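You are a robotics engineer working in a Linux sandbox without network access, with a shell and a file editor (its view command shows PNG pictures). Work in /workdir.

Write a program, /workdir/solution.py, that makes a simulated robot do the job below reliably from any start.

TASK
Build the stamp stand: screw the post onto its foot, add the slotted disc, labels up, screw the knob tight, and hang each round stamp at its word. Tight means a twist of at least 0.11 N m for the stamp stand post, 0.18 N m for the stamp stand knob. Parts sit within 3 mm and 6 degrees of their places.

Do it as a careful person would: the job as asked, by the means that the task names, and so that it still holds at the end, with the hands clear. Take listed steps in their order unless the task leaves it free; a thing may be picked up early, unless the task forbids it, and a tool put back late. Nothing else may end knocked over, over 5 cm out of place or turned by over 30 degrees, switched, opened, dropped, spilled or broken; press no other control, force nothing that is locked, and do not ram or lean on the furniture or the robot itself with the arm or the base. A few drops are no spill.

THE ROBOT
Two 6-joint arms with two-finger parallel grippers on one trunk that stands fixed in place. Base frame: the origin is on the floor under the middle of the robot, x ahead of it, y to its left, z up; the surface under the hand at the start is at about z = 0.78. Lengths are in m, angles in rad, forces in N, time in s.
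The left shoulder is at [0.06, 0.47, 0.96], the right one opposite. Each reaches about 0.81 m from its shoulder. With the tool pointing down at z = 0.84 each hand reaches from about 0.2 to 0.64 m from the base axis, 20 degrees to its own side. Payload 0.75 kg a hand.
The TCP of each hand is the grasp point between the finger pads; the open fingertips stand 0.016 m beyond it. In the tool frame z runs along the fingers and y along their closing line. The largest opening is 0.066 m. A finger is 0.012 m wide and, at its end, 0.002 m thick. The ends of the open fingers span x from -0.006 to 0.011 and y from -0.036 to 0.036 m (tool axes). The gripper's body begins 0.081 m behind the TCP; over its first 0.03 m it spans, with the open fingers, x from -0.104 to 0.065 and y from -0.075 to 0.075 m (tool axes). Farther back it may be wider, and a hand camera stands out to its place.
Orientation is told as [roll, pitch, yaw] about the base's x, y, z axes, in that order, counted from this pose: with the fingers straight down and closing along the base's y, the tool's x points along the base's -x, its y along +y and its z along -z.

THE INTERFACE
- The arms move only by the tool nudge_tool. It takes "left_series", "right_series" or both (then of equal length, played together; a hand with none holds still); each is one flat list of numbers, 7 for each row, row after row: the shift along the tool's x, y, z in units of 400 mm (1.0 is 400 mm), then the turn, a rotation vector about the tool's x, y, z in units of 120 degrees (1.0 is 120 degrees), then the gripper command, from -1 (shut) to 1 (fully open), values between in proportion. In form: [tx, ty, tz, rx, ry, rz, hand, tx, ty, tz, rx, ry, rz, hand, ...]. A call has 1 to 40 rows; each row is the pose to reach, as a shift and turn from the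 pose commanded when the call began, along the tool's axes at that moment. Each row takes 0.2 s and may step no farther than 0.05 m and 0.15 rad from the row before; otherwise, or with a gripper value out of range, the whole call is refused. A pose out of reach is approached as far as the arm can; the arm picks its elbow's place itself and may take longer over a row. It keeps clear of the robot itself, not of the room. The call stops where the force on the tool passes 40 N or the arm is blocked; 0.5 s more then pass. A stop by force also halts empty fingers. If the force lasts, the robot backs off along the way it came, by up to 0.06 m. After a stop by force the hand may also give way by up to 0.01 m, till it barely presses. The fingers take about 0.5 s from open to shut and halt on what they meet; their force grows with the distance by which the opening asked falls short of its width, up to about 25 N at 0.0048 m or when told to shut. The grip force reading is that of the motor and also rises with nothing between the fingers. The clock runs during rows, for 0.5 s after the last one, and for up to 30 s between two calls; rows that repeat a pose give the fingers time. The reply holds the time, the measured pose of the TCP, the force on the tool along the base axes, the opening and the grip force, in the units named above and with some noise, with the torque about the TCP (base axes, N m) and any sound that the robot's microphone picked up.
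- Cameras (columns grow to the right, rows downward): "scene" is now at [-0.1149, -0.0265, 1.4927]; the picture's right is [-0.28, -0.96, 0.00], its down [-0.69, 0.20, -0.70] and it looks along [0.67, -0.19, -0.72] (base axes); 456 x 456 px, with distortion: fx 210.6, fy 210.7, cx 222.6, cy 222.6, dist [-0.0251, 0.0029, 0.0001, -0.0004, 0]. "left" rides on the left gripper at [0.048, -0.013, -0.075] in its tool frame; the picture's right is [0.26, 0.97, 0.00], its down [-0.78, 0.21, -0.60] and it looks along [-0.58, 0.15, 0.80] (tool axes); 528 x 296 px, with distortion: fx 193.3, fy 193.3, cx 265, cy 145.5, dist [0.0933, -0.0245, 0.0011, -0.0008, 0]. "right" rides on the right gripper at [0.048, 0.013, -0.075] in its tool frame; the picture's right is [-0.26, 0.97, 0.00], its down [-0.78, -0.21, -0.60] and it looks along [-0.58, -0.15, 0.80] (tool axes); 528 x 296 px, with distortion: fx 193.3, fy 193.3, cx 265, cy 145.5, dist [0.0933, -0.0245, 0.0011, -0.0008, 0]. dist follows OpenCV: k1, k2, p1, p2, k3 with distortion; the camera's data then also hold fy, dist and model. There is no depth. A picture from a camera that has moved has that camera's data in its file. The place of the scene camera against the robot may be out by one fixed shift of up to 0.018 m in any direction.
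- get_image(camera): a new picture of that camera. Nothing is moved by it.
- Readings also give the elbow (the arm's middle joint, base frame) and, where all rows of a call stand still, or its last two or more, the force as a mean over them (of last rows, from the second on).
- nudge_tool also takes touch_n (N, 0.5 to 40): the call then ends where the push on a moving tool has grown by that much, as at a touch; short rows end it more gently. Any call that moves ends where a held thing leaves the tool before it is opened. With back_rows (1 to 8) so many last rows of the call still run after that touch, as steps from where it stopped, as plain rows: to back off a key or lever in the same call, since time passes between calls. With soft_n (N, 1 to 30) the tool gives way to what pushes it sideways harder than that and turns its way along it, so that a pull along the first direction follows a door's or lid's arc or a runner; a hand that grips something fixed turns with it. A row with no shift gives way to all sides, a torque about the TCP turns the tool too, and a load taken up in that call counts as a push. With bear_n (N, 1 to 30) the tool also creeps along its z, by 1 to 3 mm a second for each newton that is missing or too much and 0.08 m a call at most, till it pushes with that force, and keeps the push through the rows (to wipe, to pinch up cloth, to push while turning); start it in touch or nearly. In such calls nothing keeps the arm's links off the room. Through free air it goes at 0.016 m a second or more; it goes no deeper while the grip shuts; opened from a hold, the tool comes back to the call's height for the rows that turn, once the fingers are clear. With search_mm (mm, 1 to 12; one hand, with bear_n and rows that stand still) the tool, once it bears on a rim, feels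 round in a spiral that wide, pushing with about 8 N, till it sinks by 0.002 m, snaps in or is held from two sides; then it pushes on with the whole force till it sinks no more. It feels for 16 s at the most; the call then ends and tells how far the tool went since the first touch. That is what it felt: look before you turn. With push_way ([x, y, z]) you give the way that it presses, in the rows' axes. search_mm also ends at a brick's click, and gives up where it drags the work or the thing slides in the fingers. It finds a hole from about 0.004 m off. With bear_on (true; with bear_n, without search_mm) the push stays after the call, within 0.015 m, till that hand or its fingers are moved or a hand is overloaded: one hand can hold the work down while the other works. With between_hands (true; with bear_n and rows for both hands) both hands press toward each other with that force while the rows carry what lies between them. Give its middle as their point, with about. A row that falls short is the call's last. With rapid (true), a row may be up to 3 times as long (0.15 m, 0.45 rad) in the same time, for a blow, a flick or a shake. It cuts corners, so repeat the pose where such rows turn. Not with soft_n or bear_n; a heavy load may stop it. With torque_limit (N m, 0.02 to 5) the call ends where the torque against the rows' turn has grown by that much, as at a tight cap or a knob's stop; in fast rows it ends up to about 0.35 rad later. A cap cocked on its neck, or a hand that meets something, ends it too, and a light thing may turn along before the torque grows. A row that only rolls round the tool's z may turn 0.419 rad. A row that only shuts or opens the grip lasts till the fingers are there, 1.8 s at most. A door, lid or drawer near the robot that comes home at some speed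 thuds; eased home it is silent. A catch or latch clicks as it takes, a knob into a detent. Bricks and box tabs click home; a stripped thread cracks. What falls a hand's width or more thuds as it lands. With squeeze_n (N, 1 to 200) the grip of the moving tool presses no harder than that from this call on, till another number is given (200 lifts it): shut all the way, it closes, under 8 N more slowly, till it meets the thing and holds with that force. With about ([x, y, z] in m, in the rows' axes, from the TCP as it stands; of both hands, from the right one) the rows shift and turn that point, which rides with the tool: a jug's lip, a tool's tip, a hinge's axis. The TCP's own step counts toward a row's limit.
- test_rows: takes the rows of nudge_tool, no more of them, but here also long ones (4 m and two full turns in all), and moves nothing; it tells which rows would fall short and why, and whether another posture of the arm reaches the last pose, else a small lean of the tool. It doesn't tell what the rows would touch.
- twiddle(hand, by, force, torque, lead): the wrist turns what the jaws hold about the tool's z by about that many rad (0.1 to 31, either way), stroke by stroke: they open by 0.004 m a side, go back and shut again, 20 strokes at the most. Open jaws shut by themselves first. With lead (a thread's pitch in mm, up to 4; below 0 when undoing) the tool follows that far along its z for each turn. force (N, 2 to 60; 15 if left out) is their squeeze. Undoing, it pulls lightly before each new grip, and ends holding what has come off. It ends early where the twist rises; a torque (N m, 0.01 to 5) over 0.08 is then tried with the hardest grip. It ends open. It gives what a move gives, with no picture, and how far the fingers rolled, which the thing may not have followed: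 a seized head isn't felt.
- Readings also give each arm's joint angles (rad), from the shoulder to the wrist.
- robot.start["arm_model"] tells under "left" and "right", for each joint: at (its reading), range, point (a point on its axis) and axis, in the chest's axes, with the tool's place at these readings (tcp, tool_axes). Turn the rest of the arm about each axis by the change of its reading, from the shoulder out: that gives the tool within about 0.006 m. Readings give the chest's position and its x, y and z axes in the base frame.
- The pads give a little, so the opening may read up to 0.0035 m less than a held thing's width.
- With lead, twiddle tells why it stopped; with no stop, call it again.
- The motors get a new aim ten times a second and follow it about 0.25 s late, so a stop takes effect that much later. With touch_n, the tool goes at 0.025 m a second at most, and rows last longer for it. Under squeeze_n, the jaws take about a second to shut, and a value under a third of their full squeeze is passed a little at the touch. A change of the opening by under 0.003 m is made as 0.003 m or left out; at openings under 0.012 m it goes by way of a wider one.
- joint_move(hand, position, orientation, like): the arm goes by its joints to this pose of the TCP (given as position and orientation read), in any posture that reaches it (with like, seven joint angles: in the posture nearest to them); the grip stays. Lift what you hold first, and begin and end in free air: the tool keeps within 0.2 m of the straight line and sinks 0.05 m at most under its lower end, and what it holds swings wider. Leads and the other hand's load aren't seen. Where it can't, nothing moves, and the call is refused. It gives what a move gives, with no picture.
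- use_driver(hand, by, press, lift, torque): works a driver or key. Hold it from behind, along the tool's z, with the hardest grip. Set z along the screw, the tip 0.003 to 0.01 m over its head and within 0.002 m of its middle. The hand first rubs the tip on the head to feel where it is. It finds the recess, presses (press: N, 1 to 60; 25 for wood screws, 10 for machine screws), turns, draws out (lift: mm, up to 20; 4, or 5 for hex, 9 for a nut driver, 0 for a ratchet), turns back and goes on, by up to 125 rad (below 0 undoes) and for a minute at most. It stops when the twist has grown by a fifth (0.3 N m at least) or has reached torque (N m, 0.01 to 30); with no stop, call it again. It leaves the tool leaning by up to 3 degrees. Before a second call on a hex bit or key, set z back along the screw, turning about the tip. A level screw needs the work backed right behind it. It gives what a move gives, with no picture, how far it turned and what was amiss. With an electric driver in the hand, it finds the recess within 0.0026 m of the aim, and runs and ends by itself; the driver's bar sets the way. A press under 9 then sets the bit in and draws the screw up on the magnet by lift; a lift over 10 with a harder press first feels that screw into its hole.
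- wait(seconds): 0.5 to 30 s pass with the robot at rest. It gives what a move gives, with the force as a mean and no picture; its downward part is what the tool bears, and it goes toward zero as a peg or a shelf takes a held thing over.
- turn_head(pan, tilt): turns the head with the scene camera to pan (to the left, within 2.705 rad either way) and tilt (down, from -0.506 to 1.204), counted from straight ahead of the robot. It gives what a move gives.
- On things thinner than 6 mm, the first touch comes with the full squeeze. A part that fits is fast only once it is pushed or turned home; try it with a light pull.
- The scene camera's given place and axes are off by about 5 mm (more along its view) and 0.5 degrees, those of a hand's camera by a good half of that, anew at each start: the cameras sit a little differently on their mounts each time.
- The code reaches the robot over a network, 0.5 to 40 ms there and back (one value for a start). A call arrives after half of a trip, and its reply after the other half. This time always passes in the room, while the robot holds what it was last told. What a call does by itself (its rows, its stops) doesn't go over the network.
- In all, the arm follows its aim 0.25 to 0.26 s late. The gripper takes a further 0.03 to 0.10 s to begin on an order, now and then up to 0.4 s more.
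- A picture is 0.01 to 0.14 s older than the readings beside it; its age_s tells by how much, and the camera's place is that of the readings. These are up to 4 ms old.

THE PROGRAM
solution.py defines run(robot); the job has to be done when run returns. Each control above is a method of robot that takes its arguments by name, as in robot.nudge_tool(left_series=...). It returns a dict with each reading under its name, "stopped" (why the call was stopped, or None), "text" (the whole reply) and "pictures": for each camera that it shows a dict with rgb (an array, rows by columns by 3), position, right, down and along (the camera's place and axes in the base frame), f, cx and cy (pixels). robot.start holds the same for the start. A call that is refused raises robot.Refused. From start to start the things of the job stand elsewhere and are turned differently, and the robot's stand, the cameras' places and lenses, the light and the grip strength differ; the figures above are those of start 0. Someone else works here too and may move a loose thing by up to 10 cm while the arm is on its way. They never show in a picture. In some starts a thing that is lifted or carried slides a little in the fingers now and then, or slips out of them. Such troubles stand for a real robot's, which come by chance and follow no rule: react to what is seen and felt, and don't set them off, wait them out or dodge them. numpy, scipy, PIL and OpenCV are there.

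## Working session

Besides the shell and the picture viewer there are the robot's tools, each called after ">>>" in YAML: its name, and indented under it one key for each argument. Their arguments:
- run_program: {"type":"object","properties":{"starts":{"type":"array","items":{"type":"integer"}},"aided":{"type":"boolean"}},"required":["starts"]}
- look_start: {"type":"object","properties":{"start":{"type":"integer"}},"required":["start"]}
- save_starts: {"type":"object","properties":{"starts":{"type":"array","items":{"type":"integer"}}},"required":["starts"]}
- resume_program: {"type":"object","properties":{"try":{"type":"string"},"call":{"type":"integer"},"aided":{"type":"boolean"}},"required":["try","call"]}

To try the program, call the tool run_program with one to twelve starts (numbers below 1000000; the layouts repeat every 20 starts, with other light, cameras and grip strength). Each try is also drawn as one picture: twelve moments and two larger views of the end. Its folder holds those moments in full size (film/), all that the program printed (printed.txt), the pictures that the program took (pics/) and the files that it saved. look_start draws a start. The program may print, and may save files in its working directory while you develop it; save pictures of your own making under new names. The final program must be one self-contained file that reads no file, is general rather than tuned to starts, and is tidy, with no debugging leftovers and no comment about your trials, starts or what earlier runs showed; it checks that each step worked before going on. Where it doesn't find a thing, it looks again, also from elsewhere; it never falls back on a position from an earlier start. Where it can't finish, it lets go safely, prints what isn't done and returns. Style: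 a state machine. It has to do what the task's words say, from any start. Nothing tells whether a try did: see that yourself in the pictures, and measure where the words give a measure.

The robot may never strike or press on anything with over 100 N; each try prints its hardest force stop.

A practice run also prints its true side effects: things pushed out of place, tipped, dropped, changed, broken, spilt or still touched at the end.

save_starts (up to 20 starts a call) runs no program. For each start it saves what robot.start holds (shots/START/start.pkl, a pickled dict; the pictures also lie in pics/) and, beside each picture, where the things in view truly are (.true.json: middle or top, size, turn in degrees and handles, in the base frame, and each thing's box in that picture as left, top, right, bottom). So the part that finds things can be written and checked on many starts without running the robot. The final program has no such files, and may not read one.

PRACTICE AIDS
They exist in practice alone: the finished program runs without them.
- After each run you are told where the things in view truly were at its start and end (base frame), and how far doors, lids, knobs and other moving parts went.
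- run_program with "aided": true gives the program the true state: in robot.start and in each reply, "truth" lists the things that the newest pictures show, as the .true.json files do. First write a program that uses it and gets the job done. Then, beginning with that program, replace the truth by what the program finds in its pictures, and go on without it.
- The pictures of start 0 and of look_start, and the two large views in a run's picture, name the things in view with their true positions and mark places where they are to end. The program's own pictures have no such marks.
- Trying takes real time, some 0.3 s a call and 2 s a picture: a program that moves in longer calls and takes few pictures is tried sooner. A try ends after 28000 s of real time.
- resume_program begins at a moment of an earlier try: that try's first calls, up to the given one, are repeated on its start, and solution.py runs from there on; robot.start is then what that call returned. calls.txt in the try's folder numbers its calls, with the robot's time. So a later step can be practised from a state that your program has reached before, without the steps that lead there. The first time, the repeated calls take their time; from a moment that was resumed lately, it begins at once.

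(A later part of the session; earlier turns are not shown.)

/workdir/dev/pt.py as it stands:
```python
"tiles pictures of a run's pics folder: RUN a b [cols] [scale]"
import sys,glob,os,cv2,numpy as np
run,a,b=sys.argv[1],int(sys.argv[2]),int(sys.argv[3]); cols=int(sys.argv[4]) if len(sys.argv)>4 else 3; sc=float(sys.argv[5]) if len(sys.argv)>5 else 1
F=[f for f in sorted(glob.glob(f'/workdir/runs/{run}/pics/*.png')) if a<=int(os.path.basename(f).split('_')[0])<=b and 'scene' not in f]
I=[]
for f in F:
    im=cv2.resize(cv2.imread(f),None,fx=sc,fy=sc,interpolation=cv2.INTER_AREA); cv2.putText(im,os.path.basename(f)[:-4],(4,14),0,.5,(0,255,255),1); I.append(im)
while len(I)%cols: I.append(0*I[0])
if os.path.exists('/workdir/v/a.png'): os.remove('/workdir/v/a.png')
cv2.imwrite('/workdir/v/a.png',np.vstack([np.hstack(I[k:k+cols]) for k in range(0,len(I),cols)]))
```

View /workdir/v/last0.png

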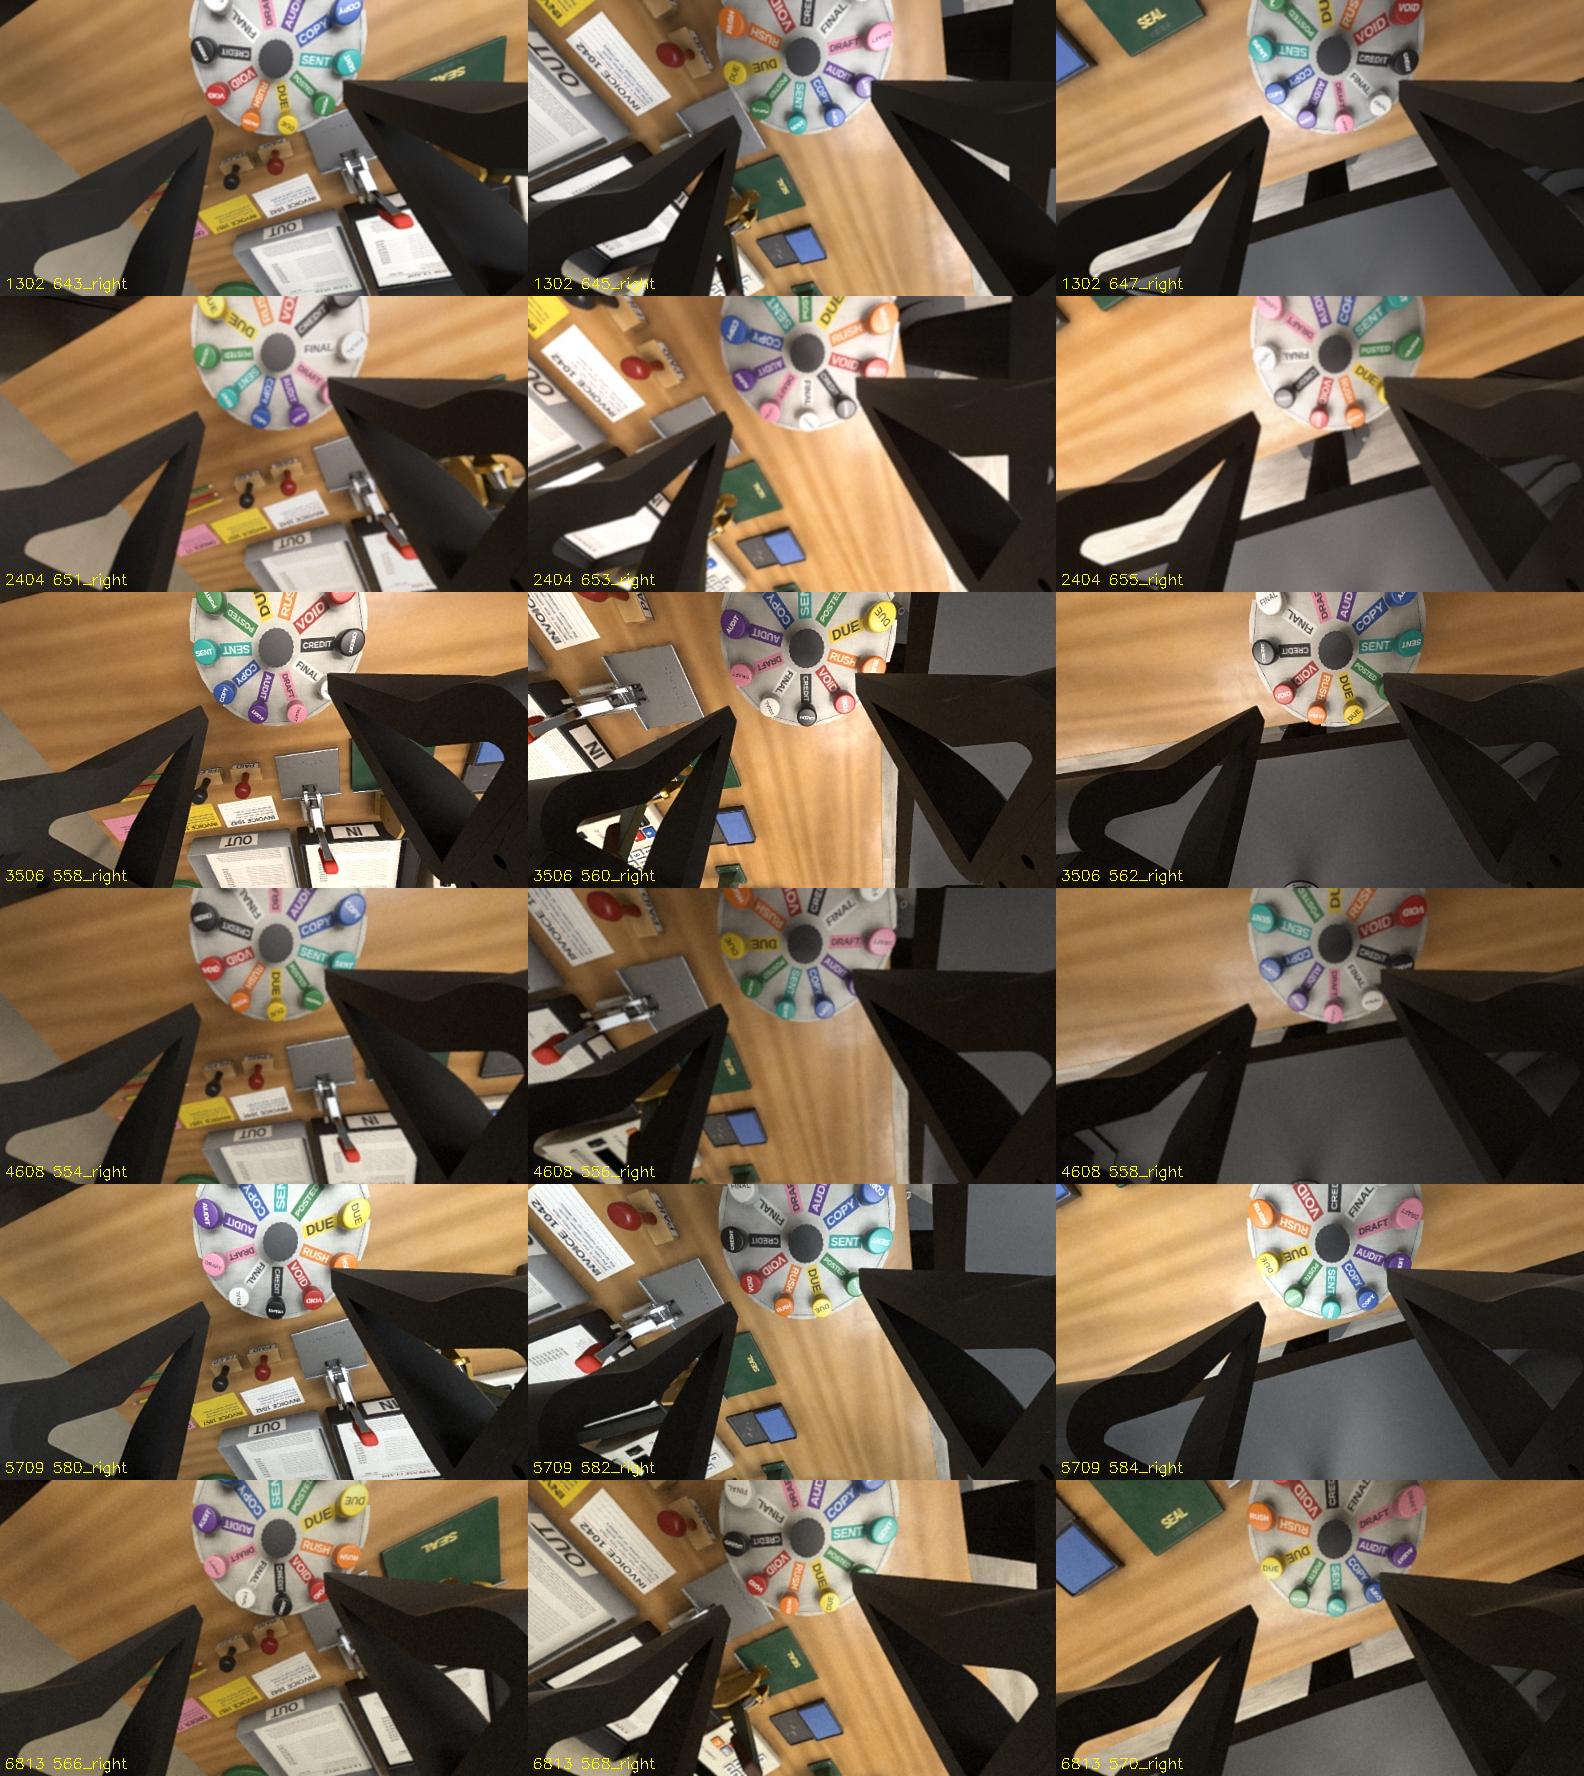

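View /workdir/v/last1.png

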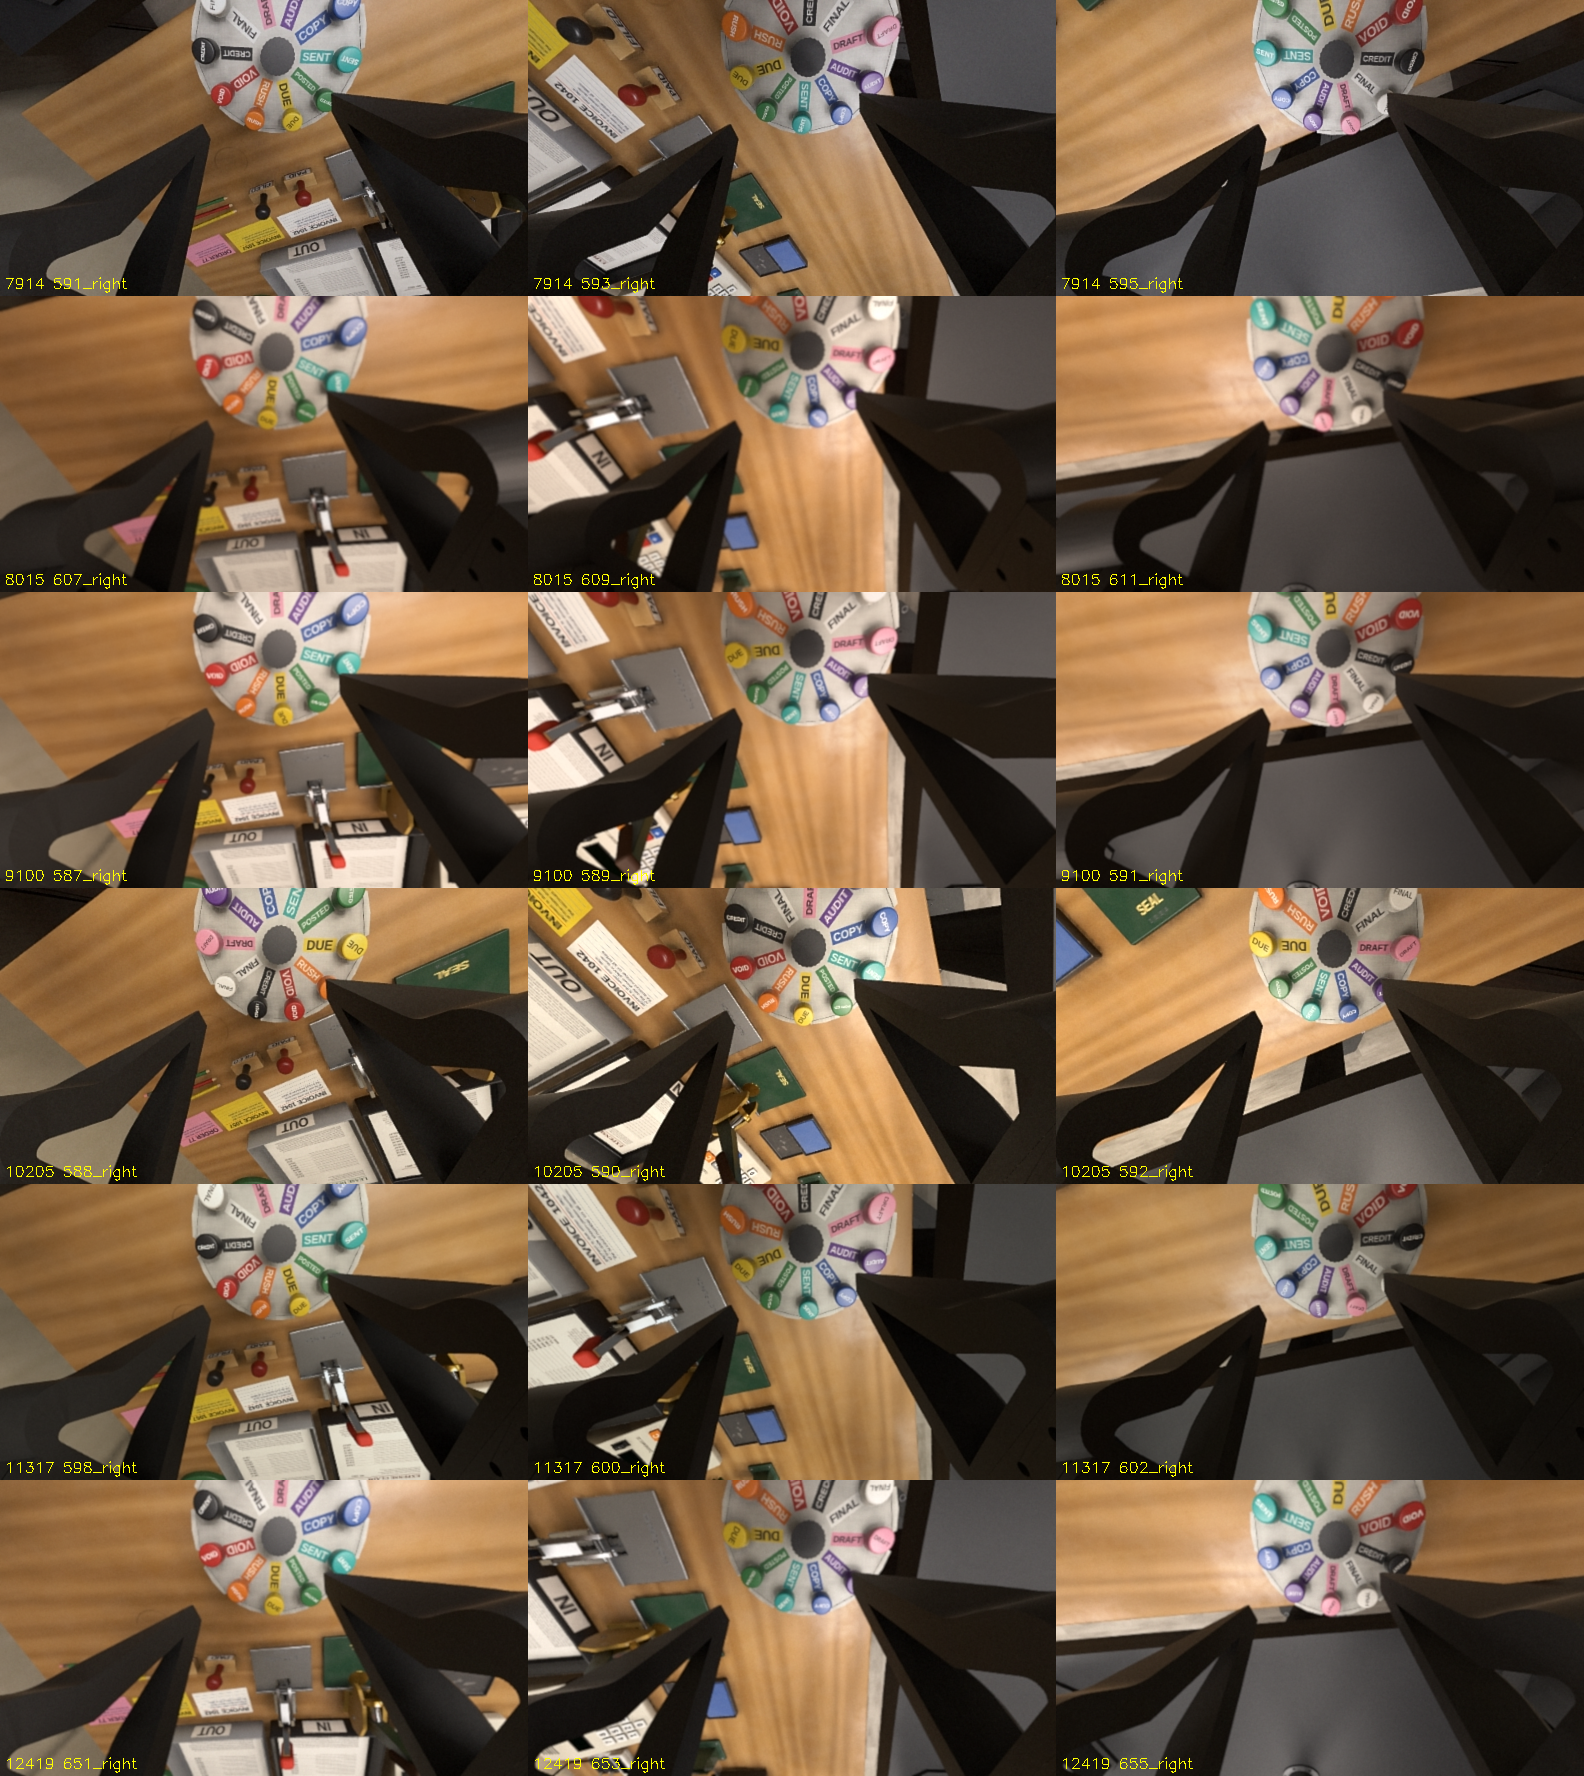

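>>> run_program:
  starts: [13501,14603,15707,16810,17911,19012,20116,21218]

```text
start 13501: the program ran to its end; ended at 870 s after 553 calls; force stops 0; side effects: none; picture: runs/033_start13501/film.png
truly, at the start (base frame, m): stamp stand foot middle [0.395, -0.201, 0.797], turned -86.0 degrees; slotted disc middle [0.359, -0.538, 0.79], turned 153.0 degrees; void stamp middle [0.255, -0.18, 0.814], turned -66.0 degrees; rush stamp middle [0.4, -0.319, 0.814], turned -72.0 degrees; due stamp middle [0.324, -0.021, 0.814], turned -86.0 degrees; posted stamp middle [0.288, -0.328, 0.814], turned -71.0 degrees; sent stamp middle [0.388, -0.096, 0.814], turned -142.0 degrees; copy stamp middle [0.441, -0.381, 0.814], turned 21.0 degrees; audit stamp middle [0.275, -0.038, 0.814], turned 96.0 degrees; draft stamp middle [0.277, -0.235, 0.814], turned -151.0 degrees; final stamp middle [0.332, -0.096, 0.814], turned -150.0 degrees; credit stamp middle [0.263, 0.022, 0.814], turned 52.0 degrees; stamp stand post middle [0.363, 0.108, 0.838], turned -92.0 degrees; stamp stand knob middle [0.305, 0.105, 0.789], turned -85.0 degrees; rubber stamp middle [0.54, -0.39, 0.817], turned -90.0 degrees; rubber stamp middle [0.54, -0.31, 0.817], turned -94.0 degrees
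truly, at the end (base frame, m): stamp stand foot middle [0.394, -0.201, 0.797], turned -86.0 degrees; slotted disc middle [0.394, -0.201, 0.897], turned -165.0 degrees; void stamp middle [0.375, -0.138, 0.876], turned 14.0 degrees; rush stamp middle [0.341, -0.16, 0.876], turned -33.0 degrees; due stamp middle [0.328, -0.197, 0.876], turned -40.0 degrees; posted stamp middle [0.338, -0.237, 0.876], turned 75.0 degrees; sent stamp middle [0.37, -0.264, 0.876], turned 22.0 degrees; copy stamp middle [0.411, -0.266, 0.876], turned -110.0 degrees; audit stamp middle [0.447, -0.242, 0.876], turned 60.0 degrees; draft stamp middle [0.462, -0.204, 0.876], turned 180.0 degrees; final stamp middle [0.45, -0.163, 0.876], turned -31.0 degrees; credit stamp middle [0.417, -0.139, 0.876], turned -18.0 degrees; stamp stand post middle [0.394, -0.201, 0.86], turned -129.0 degrees; stamp stand knob middle [0.394, -0.201, 0.916], turned 103.0 degrees; postal scale tare key middle [0.502, 0.455, 0.81], slid to -0.0 (shut 0.0, open 0.002); blunt pencil middle [0.522, -0.553, 0.784], turned -92.0 degrees
truly, parts that move: seal embosser lever turns from 0 (shut) to 50 (open) degrees: -0 at the start, -0 to -0 on the way, -0 at the end; badge slot punch lever turns from 0 (shut) to 50 (open) degrees: -0 at the start, -0 to -0 on the way, -0 at the end; postal scale tare key slides from 0 (shut) to 2 (open) mm: -0 at the start, -0 to -0 on the way, -0 at the end
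The stamp stand is built.

start 14603: the program ran to its end; ended at 876 s after 546 calls; force stops 0; side effects: none; picture: runs/033_start14603/film.png
truly, at the start (base frame, m): stamp stand foot middle [0.364, -0.153, 0.797], turned -111.0 degrees; slotted disc middle [0.362, -0.456, 0.79], turned -32.0 degrees; void stamp middle [0.321, -0.046, 0.814], turned 98.0 degrees; rush stamp middle [0.395, -0.305, 0.814], turned -90.0 degrees; due stamp middle [0.454, 0.002, 0.814], turned -121.0 degrees; posted stamp middle [0.277, -0.304, 0.814], turned -86.0 degrees; sent stamp middle [0.375, -0.02, 0.814], turned 177.0 degrees; copy stamp middle [0.46, -0.274, 0.814], turned -72.0 degrees; audit stamp middle [0.251, -0.086, 0.814], turned -79.0 degrees; draft stamp middle [0.258, -0.218, 0.814], turned 177.0 degrees; final stamp middle [0.294, 0.051, 0.814], turned 0.0 degrees; credit stamp middle [0.42, 0.069, 0.814], turned -118.0 degrees; stamp stand post middle [0.373, 0.102, 0.838], turned -99.0 degrees; stamp stand knob middle [0.414, 0.213, 0.789], turned 122.0 degrees; rubber stamp middle [0.54, -0.34, 0.817], turned -90.0 degrees; rubber stamp middle [0.54, -0.26, 0.817], turned -94.0 degrees
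truly, at the end (base frame, m): stamp stand foot middle [0.363, -0.154, 0.797], turned -111.0 degrees; slotted disc middle [0.364, -0.153, 0.897], turned 3.0 degrees; void stamp middle [0.367, -0.22, 0.876], turned -103.0 degrees; rush stamp middle [0.407, -0.205, 0.876], turned -155.0 degrees; due stamp middle [0.428, -0.169, 0.876], turned -133.0 degrees; posted stamp middle [0.426, -0.13, 0.876], turned -142.0 degrees; sent stamp middle [0.401, -0.096, 0.876], turned 169.0 degrees; copy stamp middle [0.361, -0.087, 0.876], turned -136.0 degrees; audit stamp middle [0.322, -0.102, 0.876], turned 2.0 degrees; draft stamp middle [0.299, -0.136, 0.876], turned 133.0 degrees; final stamp middle [0.302, -0.178, 0.876], turned -106.0 degrees; credit stamp middle [0.328, -0.209, 0.876], turned 139.0 degrees; stamp stand post middle [0.363, -0.154, 0.86], turned -139.0 degrees; stamp stand knob middle [0.363, -0.154, 0.916], turned 160.0 degrees; blunt pencil middle [0.522, -0.503, 0.784], turned -92.0 degrees; postal scale tare key middle [0.502, 0.505, 0.81], slid to -0.0 (shut 0.0, open 0.002)
truly, parts that move: seal embosser lever turns from 0 (shut) to 50 (open) degrees: -0 at the start, -0 to -0 on the way, -0 at the end; badge slot punch lever turns from 0 (shut) to 50 (open) degrees: -0 at the start, -0 to -0 on the way, -0 at the end; postal scale tare key slides from 0 (shut) to 2 (open) mm: -0 at the start, -0 to -0 on the way, -0 at the end
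The stamp stand is built.

start 15707: the program ran to its end; ended at 1069 s after 609 calls; force stops 0; side effects: none; picture: runs/033_start15707/film.png
truly, at the start (base frame, m): stamp stand foot middle [0.453, -0.173, 0.797], turned -134.0 degrees; slotted disc middle [0.384, -0.527, 0.79], turned -85.0 degrees; void stamp middle [0.321, -0.065, 0.814], turned -72.0 degrees; rush stamp middle [0.391, -0.356, 0.814], turned -62.0 degrees; due stamp middle [0.516, 0.099, 0.814], turned 34.0 degrees; posted stamp middle [0.446, -0.405, 0.814], turned -1.0 degrees; sent stamp middle [0.411, -0.059, 0.814], turned 14.0 degrees; copy stamp middle [0.514, -0.307, 0.814], turned 15.0 degrees; audit stamp middle [0.408, 0.1, 0.814], turned -85.0 degrees; draft stamp middle [0.333, -0.215, 0.814], turned -65.0 degrees; final stamp middle [0.3, -0.124, 0.814], turned 107.0 degrees; credit stamp middle [0.296, 0.022, 0.814], turned -98.0 degrees; stamp stand post middle [0.458, 0.13, 0.838], turned -52.0 degrees; stamp stand knob middle [0.317, 0.123, 0.789], turned 43.0 degrees; rubber stamp middle [0.59, -0.34, 0.817], turned -90.0 degrees; rubber stamp middle [0.59, -0.26, 0.817], turned -94.0 degrees
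truly, at the end (base frame, m): stamp stand foot middle [0.452, -0.173, 0.797], turned -133.0 degrees; slotted disc middle [0.452, -0.173, 0.897], turned -29.0 degrees; void stamp middle [0.42, -0.232, 0.876], turned 130.0 degrees; rush stamp middle [0.461, -0.239, 0.876], turned -126.0 degrees; due stamp middle [0.497, -0.222, 0.876], turned 8.0 degrees; posted stamp middle [0.518, -0.186, 0.876], turned 51.0 degrees; sent stamp middle [0.512, -0.145, 0.876], turned 105.0 degrees; copy stamp middle [0.484, -0.115, 0.876], turned -27.0 degrees; audit stamp middle [0.445, -0.107, 0.876], turned -114.0 degrees; draft stamp middle [0.406, -0.125, 0.876], turned -122.0 degrees; final stamp middle [0.386, -0.159, 0.876], turned -114.0 degrees; credit stamp middle [0.392, -0.201, 0.876], turned -33.0 degrees; stamp stand post middle [0.452, -0.173, 0.86], turned -103.0 degrees; stamp stand knob middle [0.452, -0.173, 0.916], turned 148.0 degrees; blunt pencil middle [0.572, -0.503, 0.784], turned -92.0 degrees; postal scale tare key middle [0.552, 0.505, 0.81], slid to -0.0 (shut 0.0, open 0.002)
truly, parts that move: seal embosser lever turns from 0 (shut) to 50 (open) degrees: -0 at the start, -0 to -0 on the way, -0 at the end; badge slot punch lever turns from 0 (shut) to 50 (open) degrees: -0 at the start, -0 to -0 on the way, -0 at the end; postal scale tare key slides from 0 (shut) to 2 (open) mm: -0 at the start, -0 to -0 on the way, -0 at the end
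PLACE_POST: the post is not where it was
HANG_STAMP: the right hand has not arrived: stopped in row 9 (right hand): the held thing left the tool; the commanded pose is now the measured one
The stamp stand is built.

start 16810: the program ran to its end; ended at 837 s after 529 calls; force stops 0; side effects: none; picture: runs/033_start16810/film.png
truly, at the start (base frame, m): stamp stand foot middle [0.358, -0.237, 0.797], turned 121.0 degrees; slotted disc middle [0.348, -0.519, 0.79], turned 48.0 degrees; void stamp middle [0.343, -0.079, 0.814], turned -139.0 degrees; rush stamp middle [0.379, -0.35, 0.814], turned -100.0 degrees; due stamp middle [0.437, -0.028, 0.814], turned -98.0 degrees; posted stamp middle [0.271, -0.353, 0.814], turned 117.0 degrees; sent stamp middle [0.466, -0.143, 0.814], turned -79.0 degrees; copy stamp middle [0.467, -0.322, 0.814], turned -102.0 degrees; audit stamp middle [0.287, -0.005, 0.814], turned -103.0 degrees; draft stamp middle [0.25, -0.267, 0.814], turned -89.0 degrees; final stamp middle [0.27, -0.066, 0.814], turned 137.0 degrees; credit stamp middle [0.401, -0.081, 0.814], turned -1.0 degrees; stamp stand post middle [0.457, 0.087, 0.838], turned -72.0 degrees; stamp stand knob middle [0.321, 0.093, 0.789], turned -108.0 degrees; rubber stamp middle [0.54, -0.39, 0.817], turned -90.0 degrees; blunt pencil middle [0.522, -0.553, 0.784], turned -92.0 degrees
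truly, at the end (base frame, m): stamp stand foot middle [0.357, -0.239, 0.797], turned 124.0 degrees; slotted disc middle [0.357, -0.239, 0.897], turned 102.0 degrees; void stamp middle [0.422, -0.227, 0.876], turned 161.0 degrees; rush stamp middle [0.402, -0.19, 0.876], turned -150.0 degrees; due stamp middle [0.364, -0.173, 0.876], turned -133.0 degrees; posted stamp middle [0.323, -0.181, 0.876], turned -160.0 degrees; sent stamp middle [0.296, -0.212, 0.876], turned -81.0 degrees; copy stamp middle [0.292, -0.253, 0.876], turned -85.0 degrees; audit stamp middle [0.313, -0.289, 0.876], turned 138.0 degrees; draft stamp middle [0.35, -0.305, 0.876], turned 171.0 degrees; final stamp middle [0.39, -0.297, 0.876], turned 91.0 degrees; credit stamp middle [0.417, -0.266, 0.876], turned -109.0 degrees; stamp stand post middle [0.357, -0.239, 0.86], turned -82.0 degrees; stamp stand knob middle [0.357, -0.239, 0.916], turned -112.0 degrees; postal scale tare key middle [0.502, 0.455, 0.81], slid to -0.0 (shut 0.0, open 0.002); blunt pencil middle [0.522, -0.553, 0.784], turned -92.0 degrees
truly, parts that move: seal embosser lever turns from 0 (shut) to 50 (open) degrees: -0 at the start, -0 to -0 on the way, -0 at the end; badge slot punch lever turns from 0 (shut) to 50 (open) degrees: -0 at the start, -0 to -0 on the way, -0 at the end; postal scale tare key slides from 0 (shut) to 2 (open) mm: -0 at the start, -0 to -0 on the way, -0 at the end
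The stamp stand is built.

start 17911: the program ran to its end; ended at 842 s after 527 calls; force stops 0; side effects: none; picture: runs/033_start17911/film.png
truly, at the start (base frame, m): stamp stand foot middle [0.423, -0.162, 0.797], turned 100.0 degrees; slotted disc middle [0.375, -0.518, 0.79], turned 117.0 degrees; void stamp middle [0.255, -0.144, 0.814], turned -31.0 degrees; rush stamp middle [0.418, -0.258, 0.814], turned -98.0 degrees; due stamp middle [0.363, -0.027, 0.814], turned -8.0 degrees; posted stamp middle [0.28, -0.35, 0.814], turned -6.0 degrees; sent stamp middle [0.455, -0.013, 0.814], turned -136.0 degrees; copy stamp middle [0.404, -0.345, 0.814], turned -98.0 degrees; audit stamp middle [0.245, -0.024, 0.814], turned 4.0 degrees; draft stamp middle [0.347, -0.299, 0.814], turned 174.0 degrees; final stamp middle [0.308, -0.072, 0.814], turned 80.0 degrees; credit stamp middle [0.251, 0.029, 0.814], turned -91.0 degrees; stamp stand post middle [0.292, 0.076, 0.838], turned -79.0 degrees; stamp stand knob middle [0.355, 0.09, 0.789], turned -62.0 degrees; seal embosser lever middle [0.609, 0.01, 0.899], turned to -0.0 degrees (shut 0.0, open 50.0); seal embosser middle [0.595, 0.01, 0.824], turned -90.0 degrees
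truly, at the end (base frame, m): stamp stand foot middle [0.423, -0.162, 0.797], turned 100.0 degrees; slotted disc middle [0.424, -0.162, 0.897], turned 147.0 degrees; void stamp middle [0.46, -0.106, 0.876], turned -78.0 degrees; rush stamp middle [0.42, -0.096, 0.876], turned 127.0 degrees; due stamp middle [0.382, -0.11, 0.876], turned 90.0 degrees; posted stamp middle [0.36, -0.144, 0.876], turned 58.0 degrees; sent stamp middle [0.361, -0.186, 0.876], turned 38.0 degrees; copy stamp middle [0.388, -0.217, 0.876], turned 159.0 degrees; audit stamp middle [0.428, -0.228, 0.876], turned -76.0 degrees; draft stamp middle [0.465, -0.214, 0.876], turned 55.0 degrees; final stamp middle [0.489, -0.18, 0.876], turned 29.0 degrees; credit stamp middle [0.486, -0.138, 0.876], turned -78.0 degrees; stamp stand post middle [0.423, -0.162, 0.86], turned -106.0 degrees; stamp stand knob middle [0.423, -0.162, 0.916], turned -83.0 degrees; blunt pencil middle [0.522, -0.503, 0.784], turned -92.0 degrees; postal scale tare key middle [0.502, 0.505, 0.81], slid to -0.0 (shut 0.0, open 0.002)
truly, parts that move: seal embosser lever turns from 0 (shut) to 50 (open) degrees: -0 at the start, -0 to -0 on the way, -0 at the end; badge slot punch lever turns from 0 (shut) to 50 (open) degrees: -0 at the start, -0 to -0 on the way, -0 at the end; postal scale tare key slides from 0 (shut) to 2 (open) mm: -0 at the start, -0 to -0 on the way, -0 at the end
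The stamp stand is built.

start 19012: the program ran to its end; ended at 816 s after 495 calls; force stops 0; side effects: none; picture: runs/033_start19012/film.png
truly, at the start (base frame, m): stamp stand foot middle [0.366, -0.201, 0.797], turned 107.0 degrees; slotted disc middle [0.363, -0.493, 0.79], turned -138.0 degrees; void stamp middle [0.401, -0.077, 0.814], turned 22.0 degrees; rush stamp middle [0.388, -0.323, 0.814], turned -73.0 degrees; due stamp middle [0.43, 0.07, 0.814], turned -51.0 degrees; posted stamp middle [0.284, -0.326, 0.814], turned -89.0 degrees; sent stamp middle [0.42, -0.023, 0.814], turned -84.0 degrees; copy stamp middle [0.454, -0.34, 0.814], turned -102.0 degrees; audit stamp middle [0.303, 0.082, 0.814], turned -27.0 degrees; draft stamp middle [0.329, -0.323, 0.814], turned -84.0 degrees; final stamp middle [0.251, -0.033, 0.814], turned -99.0 degrees; credit stamp middle [0.3, -0.024, 0.814], turned 13.0 degrees; stamp stand post middle [0.358, -0.019, 0.838], turned -91.0 degrees; stamp stand knob middle [0.43, 0.193, 0.789], turned -11.0 degrees; blunt pencil middle [0.522, -0.503, 0.784], turned -92.0 degrees; rubber stamp middle [0.54, -0.34, 0.817], turned -90.0 degrees
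truly, at the end (base frame, m): stamp stand foot middle [0.366, -0.201, 0.797], turned 107.0 degrees; slotted disc middle [0.367, -0.201, 0.897], turned -102.0 degrees; void stamp middle [0.302, -0.187, 0.876], turned 128.0 degrees; rush stamp middle [0.306, -0.228, 0.876], turned -172.0 degrees; due stamp middle [0.334, -0.259, 0.876], turned -159.0 degrees; posted stamp middle [0.374, -0.267, 0.876], turned 169.0 degrees; sent stamp middle [0.411, -0.25, 0.876], turned 17.0 degrees; copy stamp middle [0.432, -0.215, 0.876], turned 173.0 degrees; audit stamp middle [0.427, -0.174, 0.876], turned -9.0 degrees; draft stamp middle [0.401, -0.142, 0.876], turned -83.0 degrees; final stamp middle [0.361, -0.135, 0.876], turned -148.0 degrees; credit stamp middle [0.322, -0.152, 0.876], turned 49.0 degrees; stamp stand knob middle [0.366, -0.201, 0.916], turned 58.0 degrees; blunt pencil middle [0.522, -0.503, 0.784], turned -92.0 degrees; postal scale tare key middle [0.502, 0.505, 0.81], slid to -0.0 (shut 0.0, open 0.002); blunt pencil middle [0.546, -0.503, 0.784], turned -91.0 degrees
truly, parts that move: seal embosser lever turns from 0 (shut) to 50 (open) degrees: -0 at the start, -0 to -0 on the way, -0 at the end; badge slot punch lever turns from 0 (shut) to 50 (open) degrees: -0 at the start, -0 to -0 on the way, -0 at the end; postal scale tare key slides from 0 (shut) to 2 (open) mm: -0 at the start, -0 to -0 on the way, -0 at the end
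The stamp stand is built.

start 20116: the program ran to its end; ended at 927 s after 585 calls; force stops 0; side effects: none; picture: runs/033_start20116/film.png
truly, at the start (base frame, m): stamp stand foot middle [0.458, -0.152, 0.797], turned 163.0 degrees; slotted disc middle [0.449, -0.477, 0.79], turned -88.0 degrees; void stamp middle [0.314, -0.146, 0.814], turned -125.0 degrees; rush stamp middle [0.432, -0.318, 0.814], turned -102.0 degrees; due stamp middle [0.454, 0.095, 0.814], turned -138.0 degrees; posted stamp middle [0.318, -0.319, 0.814], turned -93.0 degrees; sent stamp middle [0.488, -0.025, 0.814], turned -118.0 degrees; copy stamp middle [0.519, -0.265, 0.814], turned -85.0 degrees; audit stamp middle [0.302, -0.034, 0.814], turned -65.0 degrees; draft stamp middle [0.336, -0.221, 0.814], turned 53.0 degrees; final stamp middle [0.405, -0.035, 0.814], turned 158.0 degrees; credit stamp middle [0.385, 0.023, 0.814], turned 154.0 degrees; stamp stand post middle [0.443, 0.145, 0.838], turned -77.0 degrees; stamp stand knob middle [0.301, 0.132, 0.789], turned -113.0 degrees; rubber stamp middle [0.59, -0.26, 0.817], turned -94.0 degrees; rubber stamp middle [0.59, -0.34, 0.817], turned -90.0 degrees
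truly, at the end (base frame, m): stamp stand foot middle [0.457, -0.153, 0.797], turned 164.0 degrees; slotted disc middle [0.458, -0.153, 0.897], turned -52.0 degrees; void stamp middle [0.406, -0.194, 0.876], turned 87.0 degrees; rush stamp middle [0.441, -0.218, 0.876], turned 165.0 degrees; due stamp middle [0.48, -0.215, 0.876], turned 168.0 degrees; posted stamp middle [0.513, -0.191, 0.876], turned 163.0 degrees; sent stamp middle [0.524, -0.149, 0.876], turned -91.0 degrees; copy stamp middle [0.513, -0.111, 0.876], turned -132.0 degrees; audit stamp middle [0.476, -0.089, 0.876], turned -128.0 degrees; draft stamp middle [0.435, -0.091, 0.876], turned 71.0 degrees; final stamp middle [0.403, -0.116, 0.876], turned -163.0 degrees; credit stamp middle [0.39, -0.155, 0.876], turned -144.0 degrees; stamp stand post middle [0.457, -0.153, 0.86], turned -133.0 degrees; stamp stand knob middle [0.457, -0.153, 0.916], turned -154.0 degrees; postal scale tare key middle [0.552, 0.505, 0.81], slid to -0.0 (shut 0.0, open 0.002); blunt pencil middle [0.572, -0.503, 0.784], turned -92.0 degrees
truly, parts that move: seal embosser lever turns from 0 (shut) to 50 (open) degrees: -0 at the start, -0 to -0 on the way, -0 at the end; badge slot punch lever turns from 0 (shut) to 50 (open) degrees: -0 at the start, -0 to -0 on the way, -0 at the end; postal scale tare key slides from 0 (shut) to 2 (open) mm: -0 at the start, -0 to -0 on the way, -0 at the end
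The stamp stand is built.

start 21218: the program ran to its end; ended at 888 s after 559 calls; force stops 0; side effects: none; picture: runs/033_start21218/film.png
truly, at the start (base frame, m): stamp stand foot middle [0.422, -0.186, 0.797], turned 83.0 degrees; slotted disc middle [0.386, -0.501, 0.79], turned 87.0 degrees; void stamp middle [0.301, -0.126, 0.814], turned 120.0 degrees; rush stamp middle [0.454, -0.303, 0.814], turned 15.0 degrees; due stamp middle [0.368, -0.083, 0.814], turned -135.0 degrees; posted stamp middle [0.332, -0.357, 0.814], turned -155.0 degrees; sent stamp middle [0.48, -0.062, 0.814], turned -58.0 degrees; copy stamp middle [0.448, -0.36, 0.814], turned -95.0 degrees; audit stamp middle [0.328, 0.108, 0.814], turned -100.0 degrees; draft stamp middle [0.349, -0.294, 0.814], turned -57.0 degrees; final stamp middle [0.329, 0.017, 0.814], turned 160.0 degrees; credit stamp middle [0.412, 0.031, 0.814], turned -95.0 degrees; stamp stand post middle [0.444, 0.092, 0.838], turned -129.0 degrees; stamp stand knob middle [0.402, 0.145, 0.789], turned -33.0 degrees; rubber stamp middle [0.59, -0.34, 0.817], turned -90.0 degrees; rubber stamp middle [0.59, -0.26, 0.817], turned -94.0 degrees
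truly, at the end (base frame, m): stamp stand foot middle [0.421, -0.188, 0.797], turned 82.0 degrees; slotted disc middle [0.422, -0.188, 0.897], turned 127.0 degrees; void stamp middle [0.474, -0.148, 0.876], turned 102.0 degrees; rush stamp middle [0.441, -0.125, 0.876], turned 124.0 degrees; due stamp middle [0.4, -0.125, 0.876], turned -154.0 degrees; posted stamp middle [0.368, -0.149, 0.876], turned 4.0 degrees; sent stamp middle [0.355, -0.189, 0.876], turned 76.0 degrees; copy stamp middle [0.368, -0.227, 0.876], turned 74.0 degrees; audit stamp middle [0.402, -0.252, 0.876], turned 167.0 degrees; draft stamp middle [0.443, -0.251, 0.876], turned -15.0 degrees; final stamp middle [0.476, -0.226, 0.876], turned 143.0 degrees; credit stamp middle [0.489, -0.187, 0.876], turned 169.0 degrees; stamp stand post middle [0.421, -0.188, 0.86], turned -131.0 degrees; stamp stand knob middle [0.421, -0.188, 0.916], turned 27.0 degrees; blunt pencil middle [0.572, -0.503, 0.784], turned -92.0 degrees; postal scale tare key middle [0.552, 0.505, 0.81], slid to -0.0 (shut 0.0, open 0.002)
truly, parts that move: seal embosser lever turns from 0 (shut) to 50 (open) degrees: -0 at the start, -0 to -0 on the way, -0 at the end; badge slot punch lever turns from 0 (shut) to 50 (open) degrees: -0 at the start, -0 to -0 on the way, -0 at the end; top bench drawer near the corner slides from 0 (shut) to 390 (open) mm: 0 at the start, 0 to 0 on the way, 0 at the end; postal scale tare key slides from 0 (shut) to 2 (open) mm: -0 at the start, -0 to -0 on the way, -0 at the end
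The stamp stand is built.
```

```bash
cd /workdir; cat > /tmp/meas.py <<'E'
import numpy as np
D={
13501:((.394,-.201,-165),[(.375,-.138),(.341,-.16),(.328,-.197),(.338,-.237),(.37,-.264),(.411,-.266),(.447,-.242),(.462,-.204),(.45,-.163),(.417,-.139)]),
14603:((.364,-.153,3),[(.367,-.22),(.407,-.205),(.428,-.169),(.426,-.13),(.401,-.096),(.361,-.087),(.322,-.102),(.299,-.136),(.302,-.178),(.328,-.209)]),
15707:((.452,-.173,-29),[(.42,-.232),(.461,-.239),(.497,-.222),(.518,-.186),(.512,-.145),(.484,-.115),(.445,-.107),(.406,-.125),(.386,-.159),(.392,-.201)]),
16810:((.357,-.239,102),[(.422,-.227),(.402,-.19),(.364,-.173),(.323,-.181),(.296,-.212),(.292,-.253),(.313,-.289),(.35,-.305),(.39,-.297),(.417,-.266)]),
17911:((.424,-.162,147),[(.46,-.106),(.42,-.096),(.382,-.11),(.36,-.144),(.361,-.186),(.388,-.217),(.428,-.228),(.465,-.214),(.489,-.18),(.486,-.138)]),
19012:((.367,-.201,-102),[(.302,-.187),(.306,-.228),(.334,-.259),(.374,-.267),(.411,-.25),(.432,-.215),(.427,-.174),(.401,-.142),(.361,-.135),(.322,-.152)]),
20116:((.458,-.153,-52),[(.406,-.194),(.441,-.218),(.48,-.215),(.513,-.191),(.524,-.149),(.513,-.111),(.476,-.089),(.435,-.091),(.403,-.116),(.39,-.155)]),
21218:((.422,-.188,127),[(.474,-.148),(.441,-.125),(.4,-.125),(.368,-.149),(.355,-.189),(.368,-.227),(.402,-.252),(.443,-.251),(.476,-.226),(.489,-.187)])}
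for s,((x,y,a),P) in D.items():
    P=np.array(P)-[x,y]; t=np.radians(a-90+36*np.arange(10)); u=np.c_[np.cos(t),np.sin(t)]
    r=(P*u).sum(1)*1e3; side=(u[:,0]*P[:,1]-u[:,1]*P[:,0])*1e3
    print(s,'r %.1f..%.1f mean %.1f'%(r.min(),r.max(),r.mean()),'side max %.1f'%abs(side).max(),'off 67.5: %.1f'%np.hypot(r-67.5,side).max())
E
python3 /tmp/meas.py; grep -n "SLOT\|HUNG\|SEAT_R\|0\.06[5-9]" solution.py | head -20; grep -vn "nudge_tool$\|get_image$\|wait$" runs/033_start15707/calls.txt | head; ls runs/033_start15707/pics/*.png | xargs -n1 basename | sed 's/.png//' | tr '\n' ' '
```

```text
13501 r 65.8..68.1 mean 66.9 side max 2.0 off 67.5: 2.7
14603 r 66.0..68.0 mean 66.7 side max 1.1 off 67.5: 1.9
15707 r 66.2..67.5 mean 66.6 side max 1.1 off 67.5: 1.6
16810 r 65.8..67.2 mean 66.5 side max 1.8 off 67.5: 2.3
17911 r 65.7..67.4 mean 66.5 side max 0.9 off 67.5: 1.8
19012 r 65.8..68.1 mean 66.5 side max 0.9 off 67.5: 1.7
20116 r 65.8..69.2 mean 66.8 side max 1.7 off 67.5: 2.2
21218 r 65.6..67.1 mean 66.5 side max 1.4 off 67.5: 2.0
388:    SLOT = (0.06205, 0.077, 0.00555)
393:        (near, far, wide), (end, mouth, half) = self.LABEL, self.SLOT
429:                          for back in (0, 0.02, 0.04, 0.055, 0.068)]) for side in (-1, 1)]
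731:         **{word: (word, 0.069, 0.011) for word in WORDS},
882:FULL_OPENING = 0.066
1152:LYING_GRIPS = {"post": (0.045, 0.068, 0.02, 0.1), "knob": (0.009,), **dict.fromkeys(WORDS, (0.034, 0.06))}
1679:NECK_AT, HEAD_AT = 0.0675, 0.051  # a hung stamp's distance from the post, and its head's underside
1:1 0.8 s joint_move
3:3 3.9 s joint_move
166:166 327.8 s joint_move
312:312 547.1 s joint_move
390:390 675.6 s joint_move
000_left 000_right 000_scene 006_left 008_left 011_left 013_left 016_left 018_left 021_left 023_left 028_right 030_right 033_right 035_right 038_right 040_right 043_right 045_right 048_right 050_right 053_right 055_right 057_right 061_left 070_right 072_right 075_right 077_right 081_left 084_left 086_left 089_left 093_left 095_left 098_left 100_left 103_left 105_left 108_left 110_left 118_left 122_right 124_right 129_right 131_right 136_right 138_right 142_right 145_right 147_right 155_right 166_right 176_right 186_right 198_right 212_right 215_right 217_right 219_right 223_right 225_right 231_right 233_right 237_right 240_left 243_left 248_left 250_left 258_left 261_right 263_right 266_right 269_right 273_right 275_right 279_right 281_right 283_right 292_right 301_right 310_right 320_right 331_right 343_right 353_right 363_right 365_right 368_right 370_right 372_right 375_right 377_right 381_right 384_right 386_right 394_right 396_right 398_right 404_right 407_right 409_right 416_right 418_right 420_right 435_right 437_right 439_right 441_right 444_right 447_right 449_right 451_right 454_right 456_right 458_right 460_right 463_right 465_right 468_right 470_right 472_right 479_right 481_right 483_right 486_right 489_right 491_right 498_right 500_right 502_right 506_right 508_right 510_right 521_right 523_right 525_right 529_right 531_right 533_right 541_right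 543_right 545_right 551_right 553_right 555_right 562_right 564_right 566_right 571_right 573_right 575_right 586_right 588_right 590_right 593_right 595_right 597_right 604_right 607_left 609_left 618_left 620_left 628_left 631_right 633_right 636_right 638_right 640_right 648_right 650_right 652_right 654_right 656_right 
```

View /workdir/runs/033_start15707/film.png

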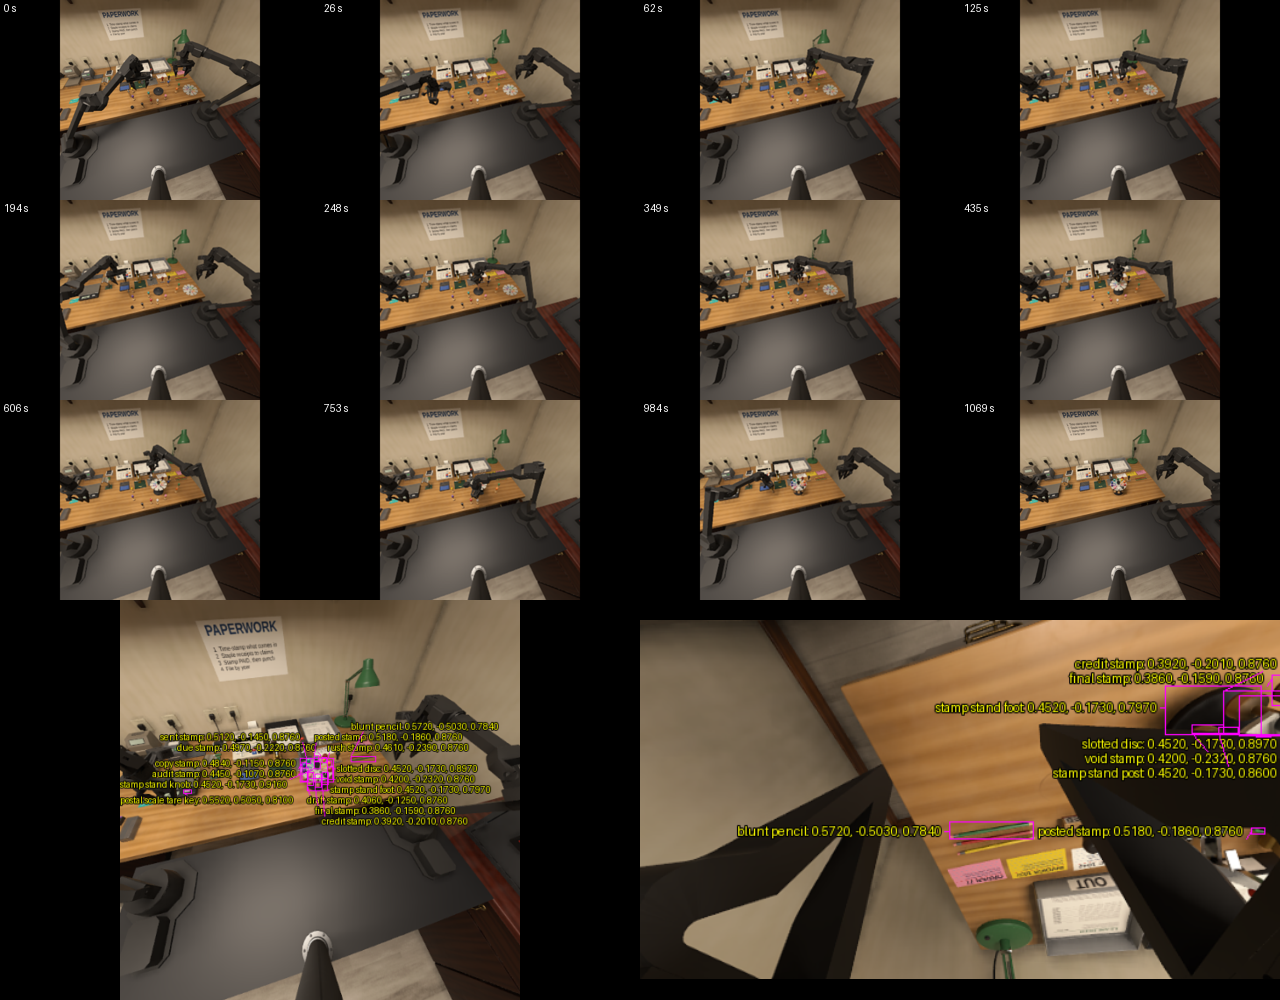

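```bash
cd /workdir; python3 dev/pt.py 033_start15707 416 491 4 0.7; cp v/a.png v/r15707.png; python3 dev/pt.py 033_start15707 57 110 4 0.7; cp v/a.png v/r15707b.png; sed -n 388,412p runs/033_start15707/calls.txt
```

```text
388 673.4 s nudge_tool
389 674.9 s nudge_tool
390 675.6 s joint_move
391 677.2 s nudge_tool
392 682.5 s nudge_tool
393 682.5 s get_image
394 687.1 s nudge_tool
395 687.1 s get_image
396 691.6 s nudge_tool
397 691.6 s get_image
398 696.2 s nudge_tool
399 696.2 s get_image
400 705.2 s nudge_tool
401 707.9 s nudge_tool
402 707.9 s get_image
403 712.5 s nudge_tool
404 712.5 s get_image
405 717.0 s nudge_tool
406 717.0 s get_image
407 721.6 s nudge_tool
408 721.6 s get_image
409 731.0 s nudge_tool
410 732.7 s nudge_tool
411 732.8 s get_image
412 737.5 s nudge_tool
```

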